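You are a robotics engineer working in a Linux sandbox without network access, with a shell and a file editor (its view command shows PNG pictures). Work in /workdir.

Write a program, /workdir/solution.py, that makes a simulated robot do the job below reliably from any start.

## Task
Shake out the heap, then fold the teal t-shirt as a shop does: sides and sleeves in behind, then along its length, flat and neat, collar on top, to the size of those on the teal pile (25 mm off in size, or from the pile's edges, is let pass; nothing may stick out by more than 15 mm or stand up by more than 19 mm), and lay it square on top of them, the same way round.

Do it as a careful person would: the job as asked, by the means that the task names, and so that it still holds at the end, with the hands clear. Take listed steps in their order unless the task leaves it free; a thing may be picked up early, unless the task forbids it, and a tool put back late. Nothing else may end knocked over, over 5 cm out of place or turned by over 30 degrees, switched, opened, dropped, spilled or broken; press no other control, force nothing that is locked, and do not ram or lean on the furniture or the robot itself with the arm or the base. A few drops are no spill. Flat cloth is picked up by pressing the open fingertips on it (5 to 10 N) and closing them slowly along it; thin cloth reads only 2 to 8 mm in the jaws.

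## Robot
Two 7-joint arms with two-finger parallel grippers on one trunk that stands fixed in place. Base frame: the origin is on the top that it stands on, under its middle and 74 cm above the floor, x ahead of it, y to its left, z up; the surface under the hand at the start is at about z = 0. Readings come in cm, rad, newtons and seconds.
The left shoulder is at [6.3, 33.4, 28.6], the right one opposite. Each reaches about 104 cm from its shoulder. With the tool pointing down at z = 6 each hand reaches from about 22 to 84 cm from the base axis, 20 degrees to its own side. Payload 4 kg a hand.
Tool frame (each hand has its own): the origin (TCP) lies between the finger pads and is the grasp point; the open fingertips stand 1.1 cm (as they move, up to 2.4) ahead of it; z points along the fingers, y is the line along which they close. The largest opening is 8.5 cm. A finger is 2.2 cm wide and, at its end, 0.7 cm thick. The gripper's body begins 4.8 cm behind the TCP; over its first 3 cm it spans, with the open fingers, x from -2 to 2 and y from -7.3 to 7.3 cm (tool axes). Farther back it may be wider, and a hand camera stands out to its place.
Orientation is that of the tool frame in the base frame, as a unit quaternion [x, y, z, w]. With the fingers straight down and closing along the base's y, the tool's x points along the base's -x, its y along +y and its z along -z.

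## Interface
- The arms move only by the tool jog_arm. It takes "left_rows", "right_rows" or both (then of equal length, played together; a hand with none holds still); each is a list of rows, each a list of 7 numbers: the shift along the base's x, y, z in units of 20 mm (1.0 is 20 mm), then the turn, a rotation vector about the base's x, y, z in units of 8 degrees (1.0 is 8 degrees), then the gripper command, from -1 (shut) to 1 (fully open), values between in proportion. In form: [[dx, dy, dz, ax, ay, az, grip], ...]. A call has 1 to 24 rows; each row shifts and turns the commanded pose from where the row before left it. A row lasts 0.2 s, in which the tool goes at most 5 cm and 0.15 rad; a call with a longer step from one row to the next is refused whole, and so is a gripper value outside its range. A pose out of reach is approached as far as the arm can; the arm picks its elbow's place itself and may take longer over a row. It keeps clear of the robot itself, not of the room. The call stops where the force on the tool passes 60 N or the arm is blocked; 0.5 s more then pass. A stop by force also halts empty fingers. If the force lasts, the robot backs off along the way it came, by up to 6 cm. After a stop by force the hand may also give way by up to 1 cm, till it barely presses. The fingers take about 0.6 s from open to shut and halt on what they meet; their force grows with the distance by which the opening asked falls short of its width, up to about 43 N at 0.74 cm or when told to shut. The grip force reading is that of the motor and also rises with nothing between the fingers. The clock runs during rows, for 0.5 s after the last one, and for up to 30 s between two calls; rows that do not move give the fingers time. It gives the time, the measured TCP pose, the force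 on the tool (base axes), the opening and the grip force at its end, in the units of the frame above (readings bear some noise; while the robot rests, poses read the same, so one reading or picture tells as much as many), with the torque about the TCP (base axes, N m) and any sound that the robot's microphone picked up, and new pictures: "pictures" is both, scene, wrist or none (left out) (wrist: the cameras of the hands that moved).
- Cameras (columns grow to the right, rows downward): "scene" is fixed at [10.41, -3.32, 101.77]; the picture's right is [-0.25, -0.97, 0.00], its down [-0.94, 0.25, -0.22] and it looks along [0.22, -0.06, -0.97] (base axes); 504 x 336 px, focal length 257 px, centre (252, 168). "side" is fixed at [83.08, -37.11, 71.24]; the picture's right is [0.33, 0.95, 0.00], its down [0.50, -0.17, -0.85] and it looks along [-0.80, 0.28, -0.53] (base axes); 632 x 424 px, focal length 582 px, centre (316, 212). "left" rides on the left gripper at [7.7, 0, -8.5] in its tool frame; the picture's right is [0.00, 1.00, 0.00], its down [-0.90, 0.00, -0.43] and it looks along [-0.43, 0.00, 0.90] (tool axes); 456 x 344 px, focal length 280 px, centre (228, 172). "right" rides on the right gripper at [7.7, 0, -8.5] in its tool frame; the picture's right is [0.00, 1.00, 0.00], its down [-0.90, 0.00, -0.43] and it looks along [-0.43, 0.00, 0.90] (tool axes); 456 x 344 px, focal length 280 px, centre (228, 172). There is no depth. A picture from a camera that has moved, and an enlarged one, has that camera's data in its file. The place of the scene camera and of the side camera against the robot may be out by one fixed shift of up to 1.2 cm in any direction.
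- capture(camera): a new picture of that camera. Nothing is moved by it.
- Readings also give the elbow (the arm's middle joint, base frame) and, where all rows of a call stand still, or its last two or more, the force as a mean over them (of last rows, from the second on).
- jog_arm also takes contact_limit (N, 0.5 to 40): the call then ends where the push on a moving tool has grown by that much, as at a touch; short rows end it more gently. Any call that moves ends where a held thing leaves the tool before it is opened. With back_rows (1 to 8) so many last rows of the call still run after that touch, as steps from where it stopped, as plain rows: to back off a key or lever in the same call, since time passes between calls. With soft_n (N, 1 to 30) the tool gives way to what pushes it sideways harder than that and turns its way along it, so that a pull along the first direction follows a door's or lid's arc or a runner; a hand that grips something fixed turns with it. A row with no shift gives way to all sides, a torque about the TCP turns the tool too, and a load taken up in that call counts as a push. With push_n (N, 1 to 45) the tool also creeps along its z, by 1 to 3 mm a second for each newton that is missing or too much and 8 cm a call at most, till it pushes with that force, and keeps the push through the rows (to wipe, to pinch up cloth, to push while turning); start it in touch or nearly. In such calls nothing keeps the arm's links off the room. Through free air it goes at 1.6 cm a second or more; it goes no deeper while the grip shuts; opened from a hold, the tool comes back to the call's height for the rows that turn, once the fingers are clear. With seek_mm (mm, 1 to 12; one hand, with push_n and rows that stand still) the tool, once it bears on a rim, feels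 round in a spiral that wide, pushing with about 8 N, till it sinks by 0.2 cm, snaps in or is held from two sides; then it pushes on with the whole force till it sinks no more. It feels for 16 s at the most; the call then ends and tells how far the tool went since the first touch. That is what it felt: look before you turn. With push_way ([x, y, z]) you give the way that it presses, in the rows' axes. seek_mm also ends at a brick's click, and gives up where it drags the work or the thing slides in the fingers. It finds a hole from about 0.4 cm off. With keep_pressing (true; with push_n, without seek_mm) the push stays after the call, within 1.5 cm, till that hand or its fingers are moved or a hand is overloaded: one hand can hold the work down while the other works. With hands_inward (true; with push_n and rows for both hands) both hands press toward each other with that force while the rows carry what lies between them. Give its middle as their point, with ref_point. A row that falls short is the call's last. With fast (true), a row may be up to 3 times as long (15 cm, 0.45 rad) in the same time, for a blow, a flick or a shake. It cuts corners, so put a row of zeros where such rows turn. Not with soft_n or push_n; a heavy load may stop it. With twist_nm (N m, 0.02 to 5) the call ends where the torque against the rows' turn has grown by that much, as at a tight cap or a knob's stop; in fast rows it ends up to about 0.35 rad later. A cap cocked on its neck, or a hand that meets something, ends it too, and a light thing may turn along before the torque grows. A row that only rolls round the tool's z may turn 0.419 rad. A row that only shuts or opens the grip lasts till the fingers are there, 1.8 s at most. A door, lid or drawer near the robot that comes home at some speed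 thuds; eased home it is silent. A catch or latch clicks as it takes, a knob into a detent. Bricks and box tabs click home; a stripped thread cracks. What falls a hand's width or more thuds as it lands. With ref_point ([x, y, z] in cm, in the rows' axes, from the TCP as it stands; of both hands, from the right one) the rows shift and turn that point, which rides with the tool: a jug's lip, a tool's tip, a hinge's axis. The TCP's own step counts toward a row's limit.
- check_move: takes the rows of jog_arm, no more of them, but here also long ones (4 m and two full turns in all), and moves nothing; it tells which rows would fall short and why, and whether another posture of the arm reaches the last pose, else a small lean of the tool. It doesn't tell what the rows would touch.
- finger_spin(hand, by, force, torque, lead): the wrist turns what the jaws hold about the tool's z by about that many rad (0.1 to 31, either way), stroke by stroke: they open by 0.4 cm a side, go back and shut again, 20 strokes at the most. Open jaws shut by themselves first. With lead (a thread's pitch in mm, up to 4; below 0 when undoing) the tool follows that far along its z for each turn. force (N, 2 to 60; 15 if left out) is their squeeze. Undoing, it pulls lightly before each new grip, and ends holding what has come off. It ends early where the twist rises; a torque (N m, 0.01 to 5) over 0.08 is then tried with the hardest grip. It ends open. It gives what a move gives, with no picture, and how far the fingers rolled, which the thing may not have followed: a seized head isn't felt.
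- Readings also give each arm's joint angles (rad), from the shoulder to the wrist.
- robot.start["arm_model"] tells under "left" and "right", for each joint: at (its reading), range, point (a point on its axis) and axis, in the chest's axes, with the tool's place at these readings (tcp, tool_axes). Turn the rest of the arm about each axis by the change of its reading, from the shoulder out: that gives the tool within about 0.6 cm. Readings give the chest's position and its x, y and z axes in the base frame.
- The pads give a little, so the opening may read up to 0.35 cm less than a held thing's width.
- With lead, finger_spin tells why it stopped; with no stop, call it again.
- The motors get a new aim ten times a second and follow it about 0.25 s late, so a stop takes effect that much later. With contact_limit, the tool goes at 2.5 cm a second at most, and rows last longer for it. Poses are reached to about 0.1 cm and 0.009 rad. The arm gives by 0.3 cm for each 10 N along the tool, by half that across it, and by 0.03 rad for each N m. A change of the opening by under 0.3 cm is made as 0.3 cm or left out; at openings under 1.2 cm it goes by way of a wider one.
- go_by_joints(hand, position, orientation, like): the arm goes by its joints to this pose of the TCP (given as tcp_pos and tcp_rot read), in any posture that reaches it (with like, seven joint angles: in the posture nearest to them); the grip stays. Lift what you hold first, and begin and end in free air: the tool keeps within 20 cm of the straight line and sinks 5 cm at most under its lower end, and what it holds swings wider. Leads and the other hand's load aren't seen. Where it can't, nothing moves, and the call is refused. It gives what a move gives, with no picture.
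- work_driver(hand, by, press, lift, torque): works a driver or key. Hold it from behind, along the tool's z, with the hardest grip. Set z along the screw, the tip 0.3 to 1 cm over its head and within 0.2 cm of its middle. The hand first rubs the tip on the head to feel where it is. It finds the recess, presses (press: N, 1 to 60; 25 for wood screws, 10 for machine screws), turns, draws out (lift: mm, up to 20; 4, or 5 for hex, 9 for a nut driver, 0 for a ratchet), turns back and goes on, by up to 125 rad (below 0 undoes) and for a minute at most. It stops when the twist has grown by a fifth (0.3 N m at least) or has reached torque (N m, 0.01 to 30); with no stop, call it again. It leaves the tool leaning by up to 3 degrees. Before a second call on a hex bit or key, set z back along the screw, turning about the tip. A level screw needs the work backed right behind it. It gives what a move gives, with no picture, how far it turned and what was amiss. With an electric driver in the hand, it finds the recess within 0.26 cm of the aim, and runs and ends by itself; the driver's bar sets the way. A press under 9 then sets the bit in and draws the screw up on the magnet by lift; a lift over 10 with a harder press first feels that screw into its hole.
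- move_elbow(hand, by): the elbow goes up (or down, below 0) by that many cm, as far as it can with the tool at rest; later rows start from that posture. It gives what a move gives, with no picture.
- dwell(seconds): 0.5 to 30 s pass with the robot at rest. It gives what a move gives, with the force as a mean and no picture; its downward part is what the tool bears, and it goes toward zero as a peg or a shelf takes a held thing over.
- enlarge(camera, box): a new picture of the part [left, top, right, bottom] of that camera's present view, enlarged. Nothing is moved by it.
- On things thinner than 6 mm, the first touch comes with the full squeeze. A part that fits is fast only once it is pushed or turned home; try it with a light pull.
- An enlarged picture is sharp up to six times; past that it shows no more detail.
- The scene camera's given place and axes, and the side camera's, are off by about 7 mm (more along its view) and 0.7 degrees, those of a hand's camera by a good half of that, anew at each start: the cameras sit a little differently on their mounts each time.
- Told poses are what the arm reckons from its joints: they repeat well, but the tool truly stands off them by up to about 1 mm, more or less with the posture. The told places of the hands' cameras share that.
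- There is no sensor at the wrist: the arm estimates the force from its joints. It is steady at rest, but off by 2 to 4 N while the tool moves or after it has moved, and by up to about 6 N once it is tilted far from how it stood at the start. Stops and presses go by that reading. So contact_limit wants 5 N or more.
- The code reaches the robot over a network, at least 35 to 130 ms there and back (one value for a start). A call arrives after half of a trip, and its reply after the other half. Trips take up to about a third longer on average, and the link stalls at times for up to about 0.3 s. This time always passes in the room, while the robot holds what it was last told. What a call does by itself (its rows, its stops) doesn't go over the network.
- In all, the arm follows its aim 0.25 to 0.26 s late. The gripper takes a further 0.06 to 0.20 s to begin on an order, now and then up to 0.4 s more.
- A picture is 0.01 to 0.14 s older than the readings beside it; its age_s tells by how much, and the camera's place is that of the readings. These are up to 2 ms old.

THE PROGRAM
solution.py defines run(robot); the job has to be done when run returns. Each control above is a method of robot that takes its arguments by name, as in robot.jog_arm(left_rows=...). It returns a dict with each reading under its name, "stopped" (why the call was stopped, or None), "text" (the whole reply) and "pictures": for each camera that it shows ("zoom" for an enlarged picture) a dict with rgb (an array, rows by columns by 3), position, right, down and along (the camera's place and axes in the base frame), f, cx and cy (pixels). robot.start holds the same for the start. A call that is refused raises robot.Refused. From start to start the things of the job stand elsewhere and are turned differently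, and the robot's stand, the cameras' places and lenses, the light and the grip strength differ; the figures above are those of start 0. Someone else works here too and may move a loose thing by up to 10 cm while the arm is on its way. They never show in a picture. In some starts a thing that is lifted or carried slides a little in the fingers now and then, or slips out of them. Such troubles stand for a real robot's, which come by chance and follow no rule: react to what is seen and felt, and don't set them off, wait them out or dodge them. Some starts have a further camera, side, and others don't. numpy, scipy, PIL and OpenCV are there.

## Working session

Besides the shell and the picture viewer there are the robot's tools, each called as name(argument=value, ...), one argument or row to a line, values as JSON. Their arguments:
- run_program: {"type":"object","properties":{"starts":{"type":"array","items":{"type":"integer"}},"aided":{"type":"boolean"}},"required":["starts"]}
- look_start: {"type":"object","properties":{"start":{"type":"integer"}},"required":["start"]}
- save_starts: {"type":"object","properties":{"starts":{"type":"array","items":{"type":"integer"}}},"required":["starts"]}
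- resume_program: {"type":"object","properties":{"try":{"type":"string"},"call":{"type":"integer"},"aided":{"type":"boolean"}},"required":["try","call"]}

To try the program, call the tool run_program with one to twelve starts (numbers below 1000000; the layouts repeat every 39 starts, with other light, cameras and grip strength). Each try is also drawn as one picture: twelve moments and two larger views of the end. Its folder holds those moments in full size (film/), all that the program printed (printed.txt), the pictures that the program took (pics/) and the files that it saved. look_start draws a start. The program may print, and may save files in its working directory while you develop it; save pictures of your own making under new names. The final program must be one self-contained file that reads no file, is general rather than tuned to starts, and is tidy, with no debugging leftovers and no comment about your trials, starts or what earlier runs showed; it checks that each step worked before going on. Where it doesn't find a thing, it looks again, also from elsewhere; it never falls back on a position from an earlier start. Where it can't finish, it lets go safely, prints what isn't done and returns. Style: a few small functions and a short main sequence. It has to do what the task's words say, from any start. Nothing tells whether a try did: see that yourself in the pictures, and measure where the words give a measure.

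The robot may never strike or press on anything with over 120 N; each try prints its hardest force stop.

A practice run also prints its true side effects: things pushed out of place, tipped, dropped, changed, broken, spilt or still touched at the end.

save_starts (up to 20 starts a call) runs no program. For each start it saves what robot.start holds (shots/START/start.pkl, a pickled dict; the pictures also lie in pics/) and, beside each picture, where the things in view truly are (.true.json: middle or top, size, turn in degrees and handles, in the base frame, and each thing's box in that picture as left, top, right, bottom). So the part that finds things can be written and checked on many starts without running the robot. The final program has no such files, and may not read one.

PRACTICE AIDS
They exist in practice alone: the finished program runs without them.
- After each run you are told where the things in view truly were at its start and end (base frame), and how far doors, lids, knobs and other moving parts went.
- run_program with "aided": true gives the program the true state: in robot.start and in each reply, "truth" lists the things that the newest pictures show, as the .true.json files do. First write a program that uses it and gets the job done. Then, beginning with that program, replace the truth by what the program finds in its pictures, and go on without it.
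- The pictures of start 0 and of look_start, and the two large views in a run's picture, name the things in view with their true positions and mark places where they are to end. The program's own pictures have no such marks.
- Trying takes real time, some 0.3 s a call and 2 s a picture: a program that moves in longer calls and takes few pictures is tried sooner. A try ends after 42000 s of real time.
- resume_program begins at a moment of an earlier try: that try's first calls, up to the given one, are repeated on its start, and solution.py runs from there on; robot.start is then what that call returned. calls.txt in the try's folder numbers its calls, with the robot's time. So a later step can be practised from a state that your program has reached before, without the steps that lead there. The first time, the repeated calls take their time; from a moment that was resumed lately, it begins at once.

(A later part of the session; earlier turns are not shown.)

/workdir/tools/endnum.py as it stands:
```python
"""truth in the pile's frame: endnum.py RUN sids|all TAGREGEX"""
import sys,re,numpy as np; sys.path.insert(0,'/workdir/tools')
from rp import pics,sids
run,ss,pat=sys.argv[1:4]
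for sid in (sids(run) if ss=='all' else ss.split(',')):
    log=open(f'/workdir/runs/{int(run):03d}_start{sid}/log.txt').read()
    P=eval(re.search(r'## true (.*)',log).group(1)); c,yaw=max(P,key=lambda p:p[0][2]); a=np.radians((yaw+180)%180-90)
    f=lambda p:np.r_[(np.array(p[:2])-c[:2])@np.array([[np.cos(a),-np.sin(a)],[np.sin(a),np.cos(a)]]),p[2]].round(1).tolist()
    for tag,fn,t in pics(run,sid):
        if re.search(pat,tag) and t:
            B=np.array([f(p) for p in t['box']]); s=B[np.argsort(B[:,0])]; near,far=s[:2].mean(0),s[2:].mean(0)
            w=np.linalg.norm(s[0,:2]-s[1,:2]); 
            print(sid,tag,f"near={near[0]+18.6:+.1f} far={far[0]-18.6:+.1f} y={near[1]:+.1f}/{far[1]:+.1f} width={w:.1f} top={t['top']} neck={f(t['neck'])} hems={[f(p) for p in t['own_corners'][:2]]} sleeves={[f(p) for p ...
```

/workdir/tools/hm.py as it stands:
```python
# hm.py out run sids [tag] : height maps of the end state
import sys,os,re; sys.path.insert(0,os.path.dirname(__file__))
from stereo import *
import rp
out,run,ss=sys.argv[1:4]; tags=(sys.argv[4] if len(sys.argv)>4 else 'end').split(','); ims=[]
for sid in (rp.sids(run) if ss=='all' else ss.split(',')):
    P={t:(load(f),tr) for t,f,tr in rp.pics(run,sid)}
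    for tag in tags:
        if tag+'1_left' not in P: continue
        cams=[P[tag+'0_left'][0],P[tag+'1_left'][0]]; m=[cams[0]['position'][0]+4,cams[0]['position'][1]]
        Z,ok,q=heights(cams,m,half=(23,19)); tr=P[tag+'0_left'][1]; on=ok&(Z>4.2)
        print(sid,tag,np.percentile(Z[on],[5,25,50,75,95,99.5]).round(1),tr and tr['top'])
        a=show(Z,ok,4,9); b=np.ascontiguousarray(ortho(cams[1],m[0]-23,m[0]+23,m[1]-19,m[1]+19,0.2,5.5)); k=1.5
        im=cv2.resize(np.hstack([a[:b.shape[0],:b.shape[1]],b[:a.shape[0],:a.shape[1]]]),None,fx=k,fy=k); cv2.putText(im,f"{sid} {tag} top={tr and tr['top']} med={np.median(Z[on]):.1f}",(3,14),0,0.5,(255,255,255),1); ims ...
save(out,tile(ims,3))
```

run_program(
  starts=[0,19,21,12,2,7,25,8,6,13,23,30],
  aided=true,
)

```text
start 0: the program ran to its end; ended at 332 s after 137 calls; force stops 0; side effects: none; picture: runs/018_start0/film.png
truly, at the start (base frame, cm): teal t-shirt middle [18.2, -11.7, 4.4], its own corners (two of the hem, then the upper outer ends) [[27.6, -12.3, 0.4], [16.8, -13.4, 0.2], [28.1, -0.2, 1.2], [24.0, -18.6, 0.1]], the middle of its top edge [7.7, -6.9, 0.4], 12% lying open; folded teal t-shirt middle [36.9, 24.4, 2.9], turned 90.0 degrees; folded teal t-shirt middle [35.1, 25.3, 0.9], turned 87.0 degrees
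truly, at the end (base frame, cm): teal t-shirt middle [38.6, 25.7, 5.3], its own corners (two of the hem, then the upper outer ends) [[26.5, 20.5, 4.1], [25.9, 32.0, 4.7], [28.5, 32.1, 5.0], [29.6, 32.0, 6.2]], the middle of its top edge [21.5, 24.7, 4.1], 27% lying open; folded teal t-shirt middle [36.9, 24.4, 2.9], turned 90.0 degrees; folded teal t-shirt middle [35.1, 25.3, 0.9], turned 87.0 degrees

start 19: the program ran to its end; ended at 179 s after 65 calls; force stops 0; side effects: run shirt is still touched; picture: runs/018_start19/film.png
truly, at the start (base frame, cm): teal t-shirt middle [17.0, 4.4, 4.4], its own corners (two of the hem, then the upper outer ends) [[26.3, 2.4, 0.4], [15.5, 2.9, 0.2], [28.5, 14.4, 1.2], [21.8, -3.3, 0.1]], the middle of its top edge [7.4, 10.7, 0.4], 12% lying open; folded teal t-shirt middle [41.4, 40.4, 2.9], turned 93.0 degrees; folded teal t-shirt middle [39.7, 40.7, 0.9], turned 91.0 degrees
truly, at the end (base frame, cm): teal t-shirt middle [61.2, -20.1, 0.0], its own corners (two of the hem, then the upper outer ends) [[60.5, 16.0, -21.8], [57.8, 15.4, 23.6], [61.3, -39.5, 8.3], [63.9, -35.4, -32.8]], the middle of its top edge [61.9, -50.1, 1.3], 18% lying open; folded teal t-shirt middle [41.4, 40.4, 2.9], turned 93.0 degrees; folded teal t-shirt middle [39.7, 40.7, 0.9], turned 91.0 degrees
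trouble the left hand did not get to its place

start 21: the program ran to its end; ended at 338 s after 134 calls; force stops 0; side effects: none; picture: runs/018_start21/film.png
truly, at the start (base frame, cm): teal t-shirt middle [22.0, -16.5, 4.4], its own corners (two of the hem, then the upper outer ends) [[31.3, -18.2, 0.4], [20.5, -18.1, 0.2], [33.1, -6.2, 1.2], [27.1, -24.1, 0.1]], the middle of its top edge [12.2, -10.5, 0.4], 12% lying open; folded teal t-shirt middle [39.0, 20.0, 2.9], turned 86.0 degrees
truly, at the end (base frame, cm): teal t-shirt middle [42.4, 19.7, 5.4], its own corners (two of the hem, then the upper outer ends) [[30.0, 13.2, 4.1], [33.2, 31.0, 4.2], [35.1, 22.2, 4.5], [32.0, 22.6, 4.8]], the middle of its top edge [24.2, 20.7, 4.1], 29% lying open; folded teal t-shirt middle [39.0, 20.0, 2.9], turned 86.0 degrees; folded teal t-shirt middle [37.4, 21.4, 0.9], turned 83.0 degrees

start 12: the program ran to its end; ended at 351 s after 137 calls; force stops 0; side effects: none; picture: runs/018_start12/film.png
truly, at the start (base frame, cm): teal t-shirt middle [25.8, -6.4, 4.4], its own corners (two of the hem, then the upper outer ends) [[35.2, -5.4, 0.4], [24.8, -8.4, 0.2], [33.5, 6.6, 1.2], [32.8, -12.3, 0.1]], the middle of its top edge [14.7, -3.5, 0.4], 12% lying open; folded teal t-shirt middle [40.0, 30.3, 2.9], turned 93.0 degrees; folded teal t-shirt middle [38.3, 30.8, 0.9], turned 90.0 degrees
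truly, at the end (base frame, cm): teal t-shirt middle [42.8, 31.9, 5.1], its own corners (two of the hem, then the upper outer ends) [[32.6, 24.7, 4.1], [31.2, 44.0, 4.0], [35.7, 32.7, 4.4], [33.5, 36.9, 6.5]], the middle of its top edge [24.1, 29.4, 4.1], 30% lying open; folded teal t-shirt middle [40.0, 30.3, 2.9], turned 93.0 degrees; folded teal t-shirt middle [38.3, 30.8, 0.9], turned 90.0 degrees

start 2: the program ran to its end; ended at 236 s after 92 calls; force stops 0; side effects: run shirt is still touched; picture: runs/018_start2/film.png
truly, at the start (base frame, cm): teal t-shirt middle [21.3, 5.7, 4.4], its own corners (two of the hem, then the upper outer ends) [[30.7, 6.4, 0.4], [20.2, 3.8, 0.2], [29.5, 18.5, 1.2], [28.1, -0.4, 0.1]], the middle of its top edge [10.3, 9.0, 0.4], 12% lying open; folded teal t-shirt middle [46.4, 39.9, 2.9], turned 94.0 degrees; folded teal t-shirt middle [44.7, 40.2, 0.9], turned 91.0 degrees
truly, at the end (base frame, cm): teal t-shirt middle [27.6, -20.5, 1.5], its own corners (two of the hem, then the upper outer ends) [[23.8, 14.9, 0.7], [34.4, 14.8, 6.4], [30.0, -38.0, 11.7], [34.9, -38.2, 1.0]], the middle of its top edge [27.9, -51.0, 0.2], 50% lying open; folded teal t-shirt middle [46.4, 39.9, 2.9], turned 94.0 degrees; folded teal t-shirt middle [44.7, 40.2, 0.9], turned 91.0 degrees
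trouble the left hand did not get to its place

start 7: the program ran to its end; ended at 371 s after 140 calls; force stops 0; side effects: none; picture: runs/018_start7/film.png
truly, at the start (base frame, cm): teal t-shirt middle [21.0, -4.1, 4.4], its own corners (two of the hem, then the upper outer ends) [[30.4, -3.1, 0.4], [19.9, -6.0, 0.2], [28.8, 8.9, 1.2], [27.9, -10.0, 0.1]], the middle of its top edge [9.8, -1.0, 0.4], 12% lying open; folded teal t-shirt middle [44.4, 30.3, 2.9], turned 96.0 degrees; folded teal t-shirt middle [42.8, 30.3, 0.9], turned 93.0 degrees
truly, at the end (base frame, cm): teal t-shirt middle [46.6, 30.7, 5.3], its own corners (two of the hem, then the upper outer ends) [[33.2, 24.4, 4.8], [31.8, 41.0, 4.4], [38.5, 29.5, 5.5], [37.3, 31.9, 6.2]], the middle of its top edge [30.3, 25.5, 4.1], 28% lying open; folded teal t-shirt middle [44.6, 30.4, 2.9], turned 95.0 degrees; folded teal t-shirt middle [42.8, 30.3, 0.9], turned 93.0 degrees

start 25: the program ran to its end; ended at 353 s after 138 calls; force stops 0; side effects: none; picture: runs/018_start25/film.png
truly, at the start (base frame, cm): teal t-shirt middle [48.2, -13.9, 4.4], its own corners (two of the hem, then the upper outer ends) [[49.0, -23.2, 0.3], [46.4, -12.8, 0.2], [60.7, -21.9, 1.2], [42.3, -20.7, 0.1]], the middle of its top edge [51.4, -2.9, 0.5], 12% lying open
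truly, at the end (base frame, cm): teal t-shirt middle [45.7, 35.0, 5.1], its own corners (two of the hem, then the upper outer ends) [[34.3, 24.5, 4.1], [37.6, 51.1, 1.0], [36.7, 31.9, 4.7], [35.7, 33.9, 5.3]], the middle of its top edge [27.5, 33.6, 4.1], 31% lying open; folded teal t-shirt middle [43.0, 34.9, 2.9], turned 90.0 degrees; folded teal t-shirt middle [41.3, 35.8, 0.9], turned 87.0 degrees

start 8: the program ran to its end; ended at 346 s after 137 calls; force stops 0; side effects: none; picture: runs/018_start8/film.png
truly, at the start (base frame, cm): teal t-shirt middle [57.8, -12.2, 4.4], its own corners (two of the hem, then the upper outer ends) [[57.0, -2.8, 0.3], [59.6, -13.2, 0.2], [45.2, -4.1, 1.2], [63.7, -5.3, 0.1]], the middle of its top edge [54.6, -23.1, 0.5], 12% lying open
truly, at the end (base frame, cm): teal t-shirt middle [53.4, 36.0, 5.2], its own corners (two of the hem, then the upper outer ends) [[41.8, 31.3, 4.3], [41.8, 48.1, 5.5], [45.3, 29.8, 5.2], [44.0, 40.1, 4.9]], the middle of its top edge [35.5, 34.4, 4.1], 28% lying open; folded teal t-shirt middle [49.7, 36.6, 2.9], turned 91.0 degrees; folded teal t-shirt middle [47.9, 37.2, 0.9], turned 89.0 degrees
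truly, parts that move: brown carton back bottom flap turns from 90 (shut) to 0 (open) degrees: 0 at the start, 0 to 0 on the way, 0 at the end; brown carton left bottom flap turns from 90 (shut) to 0 (open) degrees: 0 at the start, 0 to 0 on the way, 0 at the end; brown carton front bottom flap turns from 90 (shut) to 0 (open) degrees: 0 at the start, 0 to 0 on the way, 0 at the end

start 6: the program ran to its end; ended at 356 s after 142 calls; force stops 0; side effects: none; picture: runs/018_start6/film.png
truly, at the start (base frame, cm): teal t-shirt middle [25.0, 5.4, 4.4], its own corners (two of the hem, then the upper outer ends) [[34.4, 5.2, 0.4], [23.7, 3.6, 0.2], [34.3, 17.3, 1.2], [31.2, -1.3, 0.1]], the middle of its top edge [14.3, 9.6, 0.4], 12% lying open; folded teal t-shirt middle [52.2, 39.5, 2.9], turned 91.0 degrees; folded teal t-shirt middle [50.4, 40.1, 0.9], turned 89.0 degrees
truly, at the end (base frame, cm): teal t-shirt middle [55.5, 40.3, 5.2], its own corners (two of the hem, then the upper outer ends) [[43.1, 32.3, 4.1], [42.6, 49.5, 4.2], [44.7, 42.9, 6.3], [46.1, 41.8, 6.4]], the middle of its top edge [36.9, 39.2, 4.1], 30% lying open; folded teal t-shirt middle [52.2, 39.4, 2.9], turned 91.0 degrees; folded teal t-shirt middle [50.4, 40.1, 0.9], turned 89.0 degrees

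start 13: the program ran to its end; ended at 329 s after 134 calls; force stops 0; side effects: none; picture: runs/018_start13/film.png
truly, at the start (base frame, cm): teal t-shirt middle [53.2, -28.8, 4.4], its own corners (two of the hem, then the upper outer ends) [[54.0, -38.2, 0.3], [51.4, -27.8, 0.2], [65.8, -36.9, 1.2], [47.3, -35.7, 0.1]], the middle of its top edge [56.4, -17.9, 0.5], 12% lying open; folded teal t-shirt middle [49.8, 22.4, 2.9], turned 97.0 degrees; folded teal t-shirt middle [48.1, 22.3, 0.9], turned 94.0 degrees
truly, at the end (base frame, cm): teal t-shirt middle [54.9, 23.1, 5.1], its own corners (two of the hem, then the upper outer ends) [[43.6, 12.9, 4.1], [41.7, 32.3, 4.1], [45.3, 22.4, 5.4], [45.2, 25.0, 6.2]], the middle of its top edge [36.3, 21.0, 4.1], 29% lying open; folded teal t-shirt middle [49.8, 22.4, 2.9], turned 97.0 degrees; folded teal t-shirt middle [48.1, 22.3, 0.9], turned 94.0 degrees

start 23: the program ran to its end; ended at 337 s after 135 calls; force stops 0; side effects: none; picture: runs/018_start23/film.png
truly, at the start (base frame, cm): teal t-shirt middle [34.7, -15.7, 4.4], its own corners (two of the hem, then the upper outer ends) [[43.9, -17.9, 0.4], [33.1, -17.2, 0.2], [46.5, -6.2, 1.2], [39.3, -23.6, 0.1]], the middle of its top edge [25.3, -9.1, 0.4], 12% lying open; folded teal t-shirt middle [50.3, 20.2, 2.9], turned 92.0 degrees; folded teal t-shirt middle [48.5, 20.8, 0.9], turned 89.0 degrees
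truly, at the end (base frame, cm): teal t-shirt middle [53.2, 19.9, 5.2], its own corners (two of the hem, then the upper outer ends) [[37.8, 13.4, 4.2], [38.0, 30.1, 4.1], [44.8, 18.4, 5.6], [45.7, 23.2, 5.6]], the middle of its top edge [37.4, 17.4, 4.1], 27% lying open; folded teal t-shirt middle [50.3, 20.2, 2.9], turned 92.0 degrees; folded teal t-shirt middle [48.5, 20.8, 0.9], turned 89.0 degrees

start 30: the program ran to its end; ended at 365 s after 147 calls; force stops 0; side effects: none; picture: runs/018_start30/film.png
truly, at the start (base frame, cm): teal t-shirt middle [28.5, -6.2, 4.4], its own corners (two of the hem, then the upper outer ends) [[37.6, -3.8, 0.4], [27.8, -8.3, 0.2], [34.3, 7.8, 1.2], [36.2, -11.0, 0.1]], the middle of its top edge [17.1, -4.9, 0.4], 12% lying open; folded teal t-shirt middle [48.3, 29.9, 2.9], turned 81.0 degrees; folded teal t-shirt middle [46.9, 31.1, 0.9], turned 79.0 degrees
truly, at the end (base frame, cm): teal t-shirt middle [52.4, 29.3, 5.3], its own corners (two of the hem, then the upper outer ends) [[42.1, 27.7, 4.6], [43.2, 39.1, 4.4], [44.2, 26.8, 5.0], [42.8, 33.7, 5.7]], the middle of its top edge [33.5, 31.3, 4.1], 28% lying open; folded teal t-shirt middle [48.3, 29.9, 2.9], turned 81.0 degrees; folded teal t-shirt middle [46.9, 31.1, 0.9], turned 79.0 degrees
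```

```bash
cd /workdir; python tools/endnum.py 18 all '^(end0|pat0)' | cut -c1-150; python tools/hm.py view/a.png 18 all pat; for s in 0 19 21 12 2 7 25 8 6 13 23 30; do echo "== $s $(grep -E '^## (strip|packet)' runs/018_start$s/log.txt | cut -c4-150 | tr '\n' ' ') $(grep -A99 '^## strip' runs/018_start$s/log.txt | grep took | cut -c9-60 | sed 's/widths=//;s/forces=/@/'| tr '\n' ' ')"; done;  tail -7 runs/018_start19/log.txt | cut -c1-200; tail -7 runs/018_start2/log.txt | cut -c1-200
```

```text
0 end0_left near=+3.5 far=-1.1 y=+0.4/+0.8 width=25.2 top=8.1 neck=[-15.6, 0.2, 4.1] hems=[[-10.4, -3.9, 4.1], [-10.8, 7.4, 4.7]] sleeves=[[-8.2, 7.9,
0 pat0_left near=+3.5 far=-1.1 y=+0.5/+0.8 width=25.6 top=7.5 neck=[-15.4, 0.3, 4.1] hems=[[-10.4, -3.9, 4.1], [-11.0, 7.6, 4.7]] sleeves=[[-8.4, 7.7,
6 end0_left near=+4.6 far=+1.2 y=-1.2/+1.2 width=26.3 top=8.5 neck=[-15.4, 0.1, 4.1] hems=[[-9.1, -6.9, 4.1], [-9.1, 10.5, 4.4]] sleeves=[[-7.4, 3.4, 
6 pat0_left near=+4.5 far=+1.2 y=-1.2/+1.3 width=26.5 top=8.3 neck=[-15.3, -0.0, 4.1] hems=[[-9.2, -7.0, 4.1], [-9.4, 10.2, 4.2]] sleeves=[[-7.4, 3.5,
7 end0_left near=+6.1 far=-0.8 y=-0.4/+0.3 width=29.0 top=9.0 neck=[-14.4, -3.0, 4.1] hems=[[-11.7, -4.1, 4.8], [-11.1, 11.9, 4.5]] sleeves=[[-5.8, -0
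7 pat0_left near=+5.7 far=-0.9 y=-0.5/+0.2 width=29.8 top=8.0 neck=[-14.5, -3.3, 4.1] hems=[[-11.8, -4.7, 4.8], [-11.4, 12.0, 4.4]] sleeves=[[-6.0, -0
8 end0_left near=+6.0 far=+1.4 y=-2.2/-0.5 width=25.8 top=9.1 neck=[-14.3, -1.7, 4.1] hems=[[-8.0, -5.1, 4.3], [-7.5, 11.7, 6.2]] sleeves=[[-4.6, -6.6
8 pat0_left near=+5.7 far=+1.3 y=-2.2/-0.2 width=25.3 top=8.3 neck=[-14.2, -2.0, 4.1] hems=[[-8.0, -5.2, 4.3], [-7.7, 11.6, 5.5]] sleeves=[[-4.5, -6.7
12 end0_left near=+3.2 far=+0.6 y=+0.4/+1.5 width=24.9 top=8.3 neck=[-15.9, -0.1, 4.1] hems=[[-7.7, -5.2, 4.1], [-7.9, 14.1, 4.2]] sleeves=[[-4.2, 2.6
12 pat0_left near=+3.3 far=+0.1 y=+0.5/+1.1 width=25.4 top=7.6 neck=[-15.9, -0.1, 4.1] hems=[[-7.7, -5.2, 4.1], [-8.1, 14.1, 4.0]] sleeves=[[-4.2, 2.6
13 end0_left near=+6.7 far=+1.6 y=-0.1/-0.3 width=27.4 top=8.6 neck=[-13.7, 0.3, 4.1] hems=[[-7.1, -8.5, 4.1], [-6.6, 10.8, 4.1]] sleeves=[[-4.5, 0.4,
13 pat0_left near=+6.8 far=+1.8 y=-0.2/-0.4 width=27.4 top=7.9 neck=[-13.6, 0.3, 4.1] hems=[[-7.3, -8.7, 4.1], [-6.8, 10.8, 4.1]] sleeves=[[-4.5, 0.5,
21 end0_left near=+5.2 far=-0.3 y=-0.1/+0.5 width=27.1 top=9.3 neck=[-14.8, -0.3, 4.1] hems=[[-8.5, -7.4, 4.1], [-6.4, 10.5, 4.2]] sleeves=[[-4.0, 1.8
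21 pat0_left near=+5.0 far=+0.1 y=-0.2/+0.5 width=27.2 top=8.2 neck=[-14.8, -0.3, 4.1] hems=[[-8.5, -7.4, 4.1], [-6.6, 10.6, 4.2]] sleeves=[[-4.0, 1.9
23 end0_left near=+7.4 far=+0.1 y=-0.4/-0.3 width=28.6 top=8.8 neck=[-13.0, -2.5, 4.1] hems=[[-12.1, -6.5, 4.2], [-11.7, 10.2, 4.3]] sleeves=[[-5.6, -
23 pat0_left near=+7.6 far=-0.2 y=-0.5/-0.5 width=30.1 top=8.2 neck=[-13.0, -2.3, 4.1] hems=[[-12.7, -6.4, 4.2], [-11.9, 10.3, 4.1]] sleeves=[[-5.6, -
25 end0_left near=+4.7 far=-0.1 y=-1.1/+0.2 width=28.3 top=8.2 neck=[-15.5, -1.3, 4.1] hems=[[-8.4, -10.1, 4.1], [-5.6, 16.2, 1.0]] sleeves=[[-6.2, -3
25 pat0_left near=+4.7 far=-0.2 y=-1.0/+0.5 width=28.4 top=7.7 neck=[-15.5, -1.3, 4.1] hems=[[-8.7, -10.4, 4.1], [-5.4, 16.2, 1.0]] sleeves=[[-6.3, -3
30 end0_left near=+5.9 far=+1.4 y=-0.9/+0.1 width=25.1 top=8.1 neck=[-14.9, -0.8, 4.1] hems=[[-5.8, -3.1, 4.6], [-6.2, 8.5, 4.7]] sleeves=[[-3.6, -3.7
30 pat0_left near=+5.9 far=+1.3 y=-1.0/+0.1 width=25.3 top=7.9 neck=[-14.8, -0.9, 4.1] hems=[[-5.8, -3.1, 4.6], [-6.5, 8.3, 4.4]] sleeves=[[-3.6, -3.7
0 pat [5.6 5.8 6.4 7.  7.4 7.8] 7.5
6 pat [4.8 5.6 6.2 6.8 8.  8.4] 8.3
7 pat [5.  5.4 5.8 6.4 7.2 7.4] 8.0
8 pat [ 4.8  5.8  6.4  7.   7.8 11.4] 8.3
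12 pat [4.8 5.4 5.8 6.2 7.  7.2] 7.6
13 pat [4.6 5.8 6.6 7.  7.6 8.2] 7.9
21 pat [4.6 5.8 6.6 7.  7.6 7.8] 8.2
23 pat [5.2 6.  6.4 6.6 7.2 7.6] 8.2
25 pat [4.6 5.6 6.2 6.6 7.2 7.4] 7.7
30 pat [5.2 5.8 6.2 6.8 7.4 7.6] 7.9
== 0 strip widths=[24.7, 24.7, 24.7, 23.2, 23.2] mids=[0.3, 0.1, -0.1, -2.0, -2.6] packet box={middle=[36.5, -14.1, 0.0] heading=81.53 length=34.43 width=25.85}  [32.0, 36.0] @[42.7, 42.3] [84.0, 68.0] @[36.0, 27.0] 
== 19  
== 21 strip widths=[26.8, 26.8, 26.8, 25.9, 26.2] mids=[0.1, 0.1, 0.1, -0.5, -1.3] packet box={middle=[36.9, -19.0, 0.0] heading=84.47 length=35.29 width=28.0}  [37.0, 25.0] @[35.7, 39.1] [71.0, 78.0] @[36.6, 34.9] 
== 12 strip widths=[25.6, 25.9, 25.9, 24.9, 24.4] mids=[0.2, 0.4, 0.2, -0.4, -0.7] packet box={middle=[40.1, -8.2, 0.0] heading=82.79 length=35.8 width=26.98}  [23.0, 20.0] @[35.7, 35.5] [68.0, 75.0] @[28.8, 30.8] 
== 2  
== 7 strip widths=[24.8, 25.1, 24.1, 22.7, 22.3] mids=[-0.2, 0.2, 0.6, 0.6, 0.9] packet box={middle=[40.0, -6.6, 0.0] heading=80.33 length=34.11 width=26.05}  [29.0, 77.0] @[30.5, 16.9] [67.0, 79.0] @[25.5, 22.3] 
== 25 strip widths=[25.9, 25.9, 25.9, 26.3, 25.9] mids=[-0.8, -1.0, -0.8, -1.1, -1.4] packet box={middle=[38.7, -8.4, 0.0] heading=81.87 length=34.79 width=27.49}  [47.0, 25.0] @[17.1, 26.3] [84.0, 80.0] @[19.7, 17.8] 
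== 8 strip widths=[23.8, 24.1, 24.1, 23.5, 23.8] mids=[-1.1, -1.3, -1.1, -1.6, -2.1] packet box={middle=[38.0, -9.5, 0.0] heading=82.41 length=34.95 width=25.55}  [40.0, 20.0] @[25.3, 25.1] [79.0, 88.0] @[19.9, 19.6] 
== 6 strip widths=[26.2, 26.5, 26.5, 25.0, 24.7] mids=[-0.5, -0.7, -0.7, -1.6, -2.4] packet box={middle=[38.7, -9.7, 0.0] heading=81.87 length=36.19 width=28.17}  [28.0, 28.0] @[34.4, 35.1] [84.0, 73.0] @[29.8, 29.9] 
== 13 strip widths=[26.8, 26.8, 26.5, 26.5, 25.9] mids=[-0.2, -0.4, -0.4, -1.4, -1.9] packet box={middle=[38.9, -17.9, 0.0] heading=84.81 length=35.77 width=28.17}  [28.0, 24.0] @[30.5, 34.8] [96.0, 84.0] @[31.0, 27.2] 
== 23 strip widths=[25.1, 23.8, 23.5, 23.8, 23.5] mids=[0.5, -0.3, -0.4, -1.0, -1.4] packet box={middle=[40.4, -16.9, 0.0] heading=86.28 length=33.67 width=25.43}  [68.0, 32.0] @[19.0, 26.2] [88.0, 84.0] @[23.4, 22.0] 
== 30 strip widths=[25.9, 26.2, 25.6, 23.6, 23.5] mids=[-0.3, -0.2, 0.0, -0.6, -1.0] packet box={middle=[40.8, -9.2, 0.0] heading=84.94 length=36.19 width=27.02}  [15.0, 24.0] @[37.9, 37.8] [24.0, 24.0] @[36.9, 37.6] [68.0, 77.0] @[33.0, 24.5] 
61 draw_over_edge/shake t=173.9 real=2571 | [45.99, 13.32, 58.05] F[-2.0, -0.3, -1.3] w0.4/30.9 | [45.96, -46.54, 57.95] F[0.6, 0.0, 0.5] w0.32/29.4 
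62 draw_over_edge/move t=177.3 real=2627 | [71.5, 13.45, 33.13] F[0.7, -1.1, -0.9] w0.4/30.8 | [71.58, -46.49, 30.9] F[-0.1, -0.1, 1.6] w0.32/29.1 
63 draw_over_edge/move t=179.0 real=2654 | [57.25, 13.51, 25.37] F[-0.7, -0.6, -0.8] w0.4/30.8 | [57.34, -46.53, 23.11] F[1.1, 0.2, 1.0] w0.32/29.0 
## SHORT hand=left want=[15.0, 13.3, 3.5]
TROUBLE the left hand did not get to its place
64 PIC trouble_scene [[63.1, 16.1, -21.9], [57.8, 15.4, 23.6], [61.3, -39.5, 8.4], [65.0, -35.2, -32.6]] neck [62.0, -50.1, 1.3] open 0.19 top 24.6 box [[58.1, -52.7, 8.0], [64.3, -51.9, -6.3], [64.0,
65 PIC trouble_side [[61.3, 16.0, -21.8], [57.8, 15.4, 23.6], [61.3, -39.5, 8.3], [64.8, -35.4, -32.7]] neck [61.9, -50.1, 1.3] open 0.18 top 24.6 box [[57.6, -52.4, 7.8], [64.3, -51.9, -6.3], [63.1, 
89 fold_far_side/take/pinch t=232.3 real=3056 | [47.82, 12.56, 2.61] F[-1.2, 0.6, 7.2] w0.27/29.4 | [60.52, -35.65, 2.68] F[1.3, -1.6, 7.0] w0.24/25.3 
## took widths=[27.0, 24.0] forces=[29.4, 25.3]
90 fold_far_side/move t=236.3 real=3133 | [32.7, 12.81, 8.6] F[0.7, -0.3, -0.2] w0.27/28.9 | [28.94, -36.16, 14.24] F[0.1, -0.9, 2.3] w0.19/25.7 
## SHORT hand=left want=[30.7, 12.6, 4.5]
TROUBLE the left hand did not get to its place
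91 PIC trouble_scene [[23.8, 14.9, 0.7], [34.4, 14.8, 6.4], [30.0, -38.0, 11.7], [34.9, -38.2, 1.0]] neck [27.9, -51.0, 0.2] open 0.5 top 13.3 box [[16.6, -51.0, 0.6], [41.9, -47.9, 0.9], [37.6, 16.0,
92 PIC trouble_side [[23.8, 14.9, 0.7], [34.4, 14.8, 6.4], [30.0, -38.0, 11.7], [34.9, -38.2, 1.0]] neck [27.9, -51.0, 0.2] open 0.5 top 13.3 box [[16.6, -51.0, 0.6], [41.9, -47.9, 0.9], [37.6, 16.0, 
```

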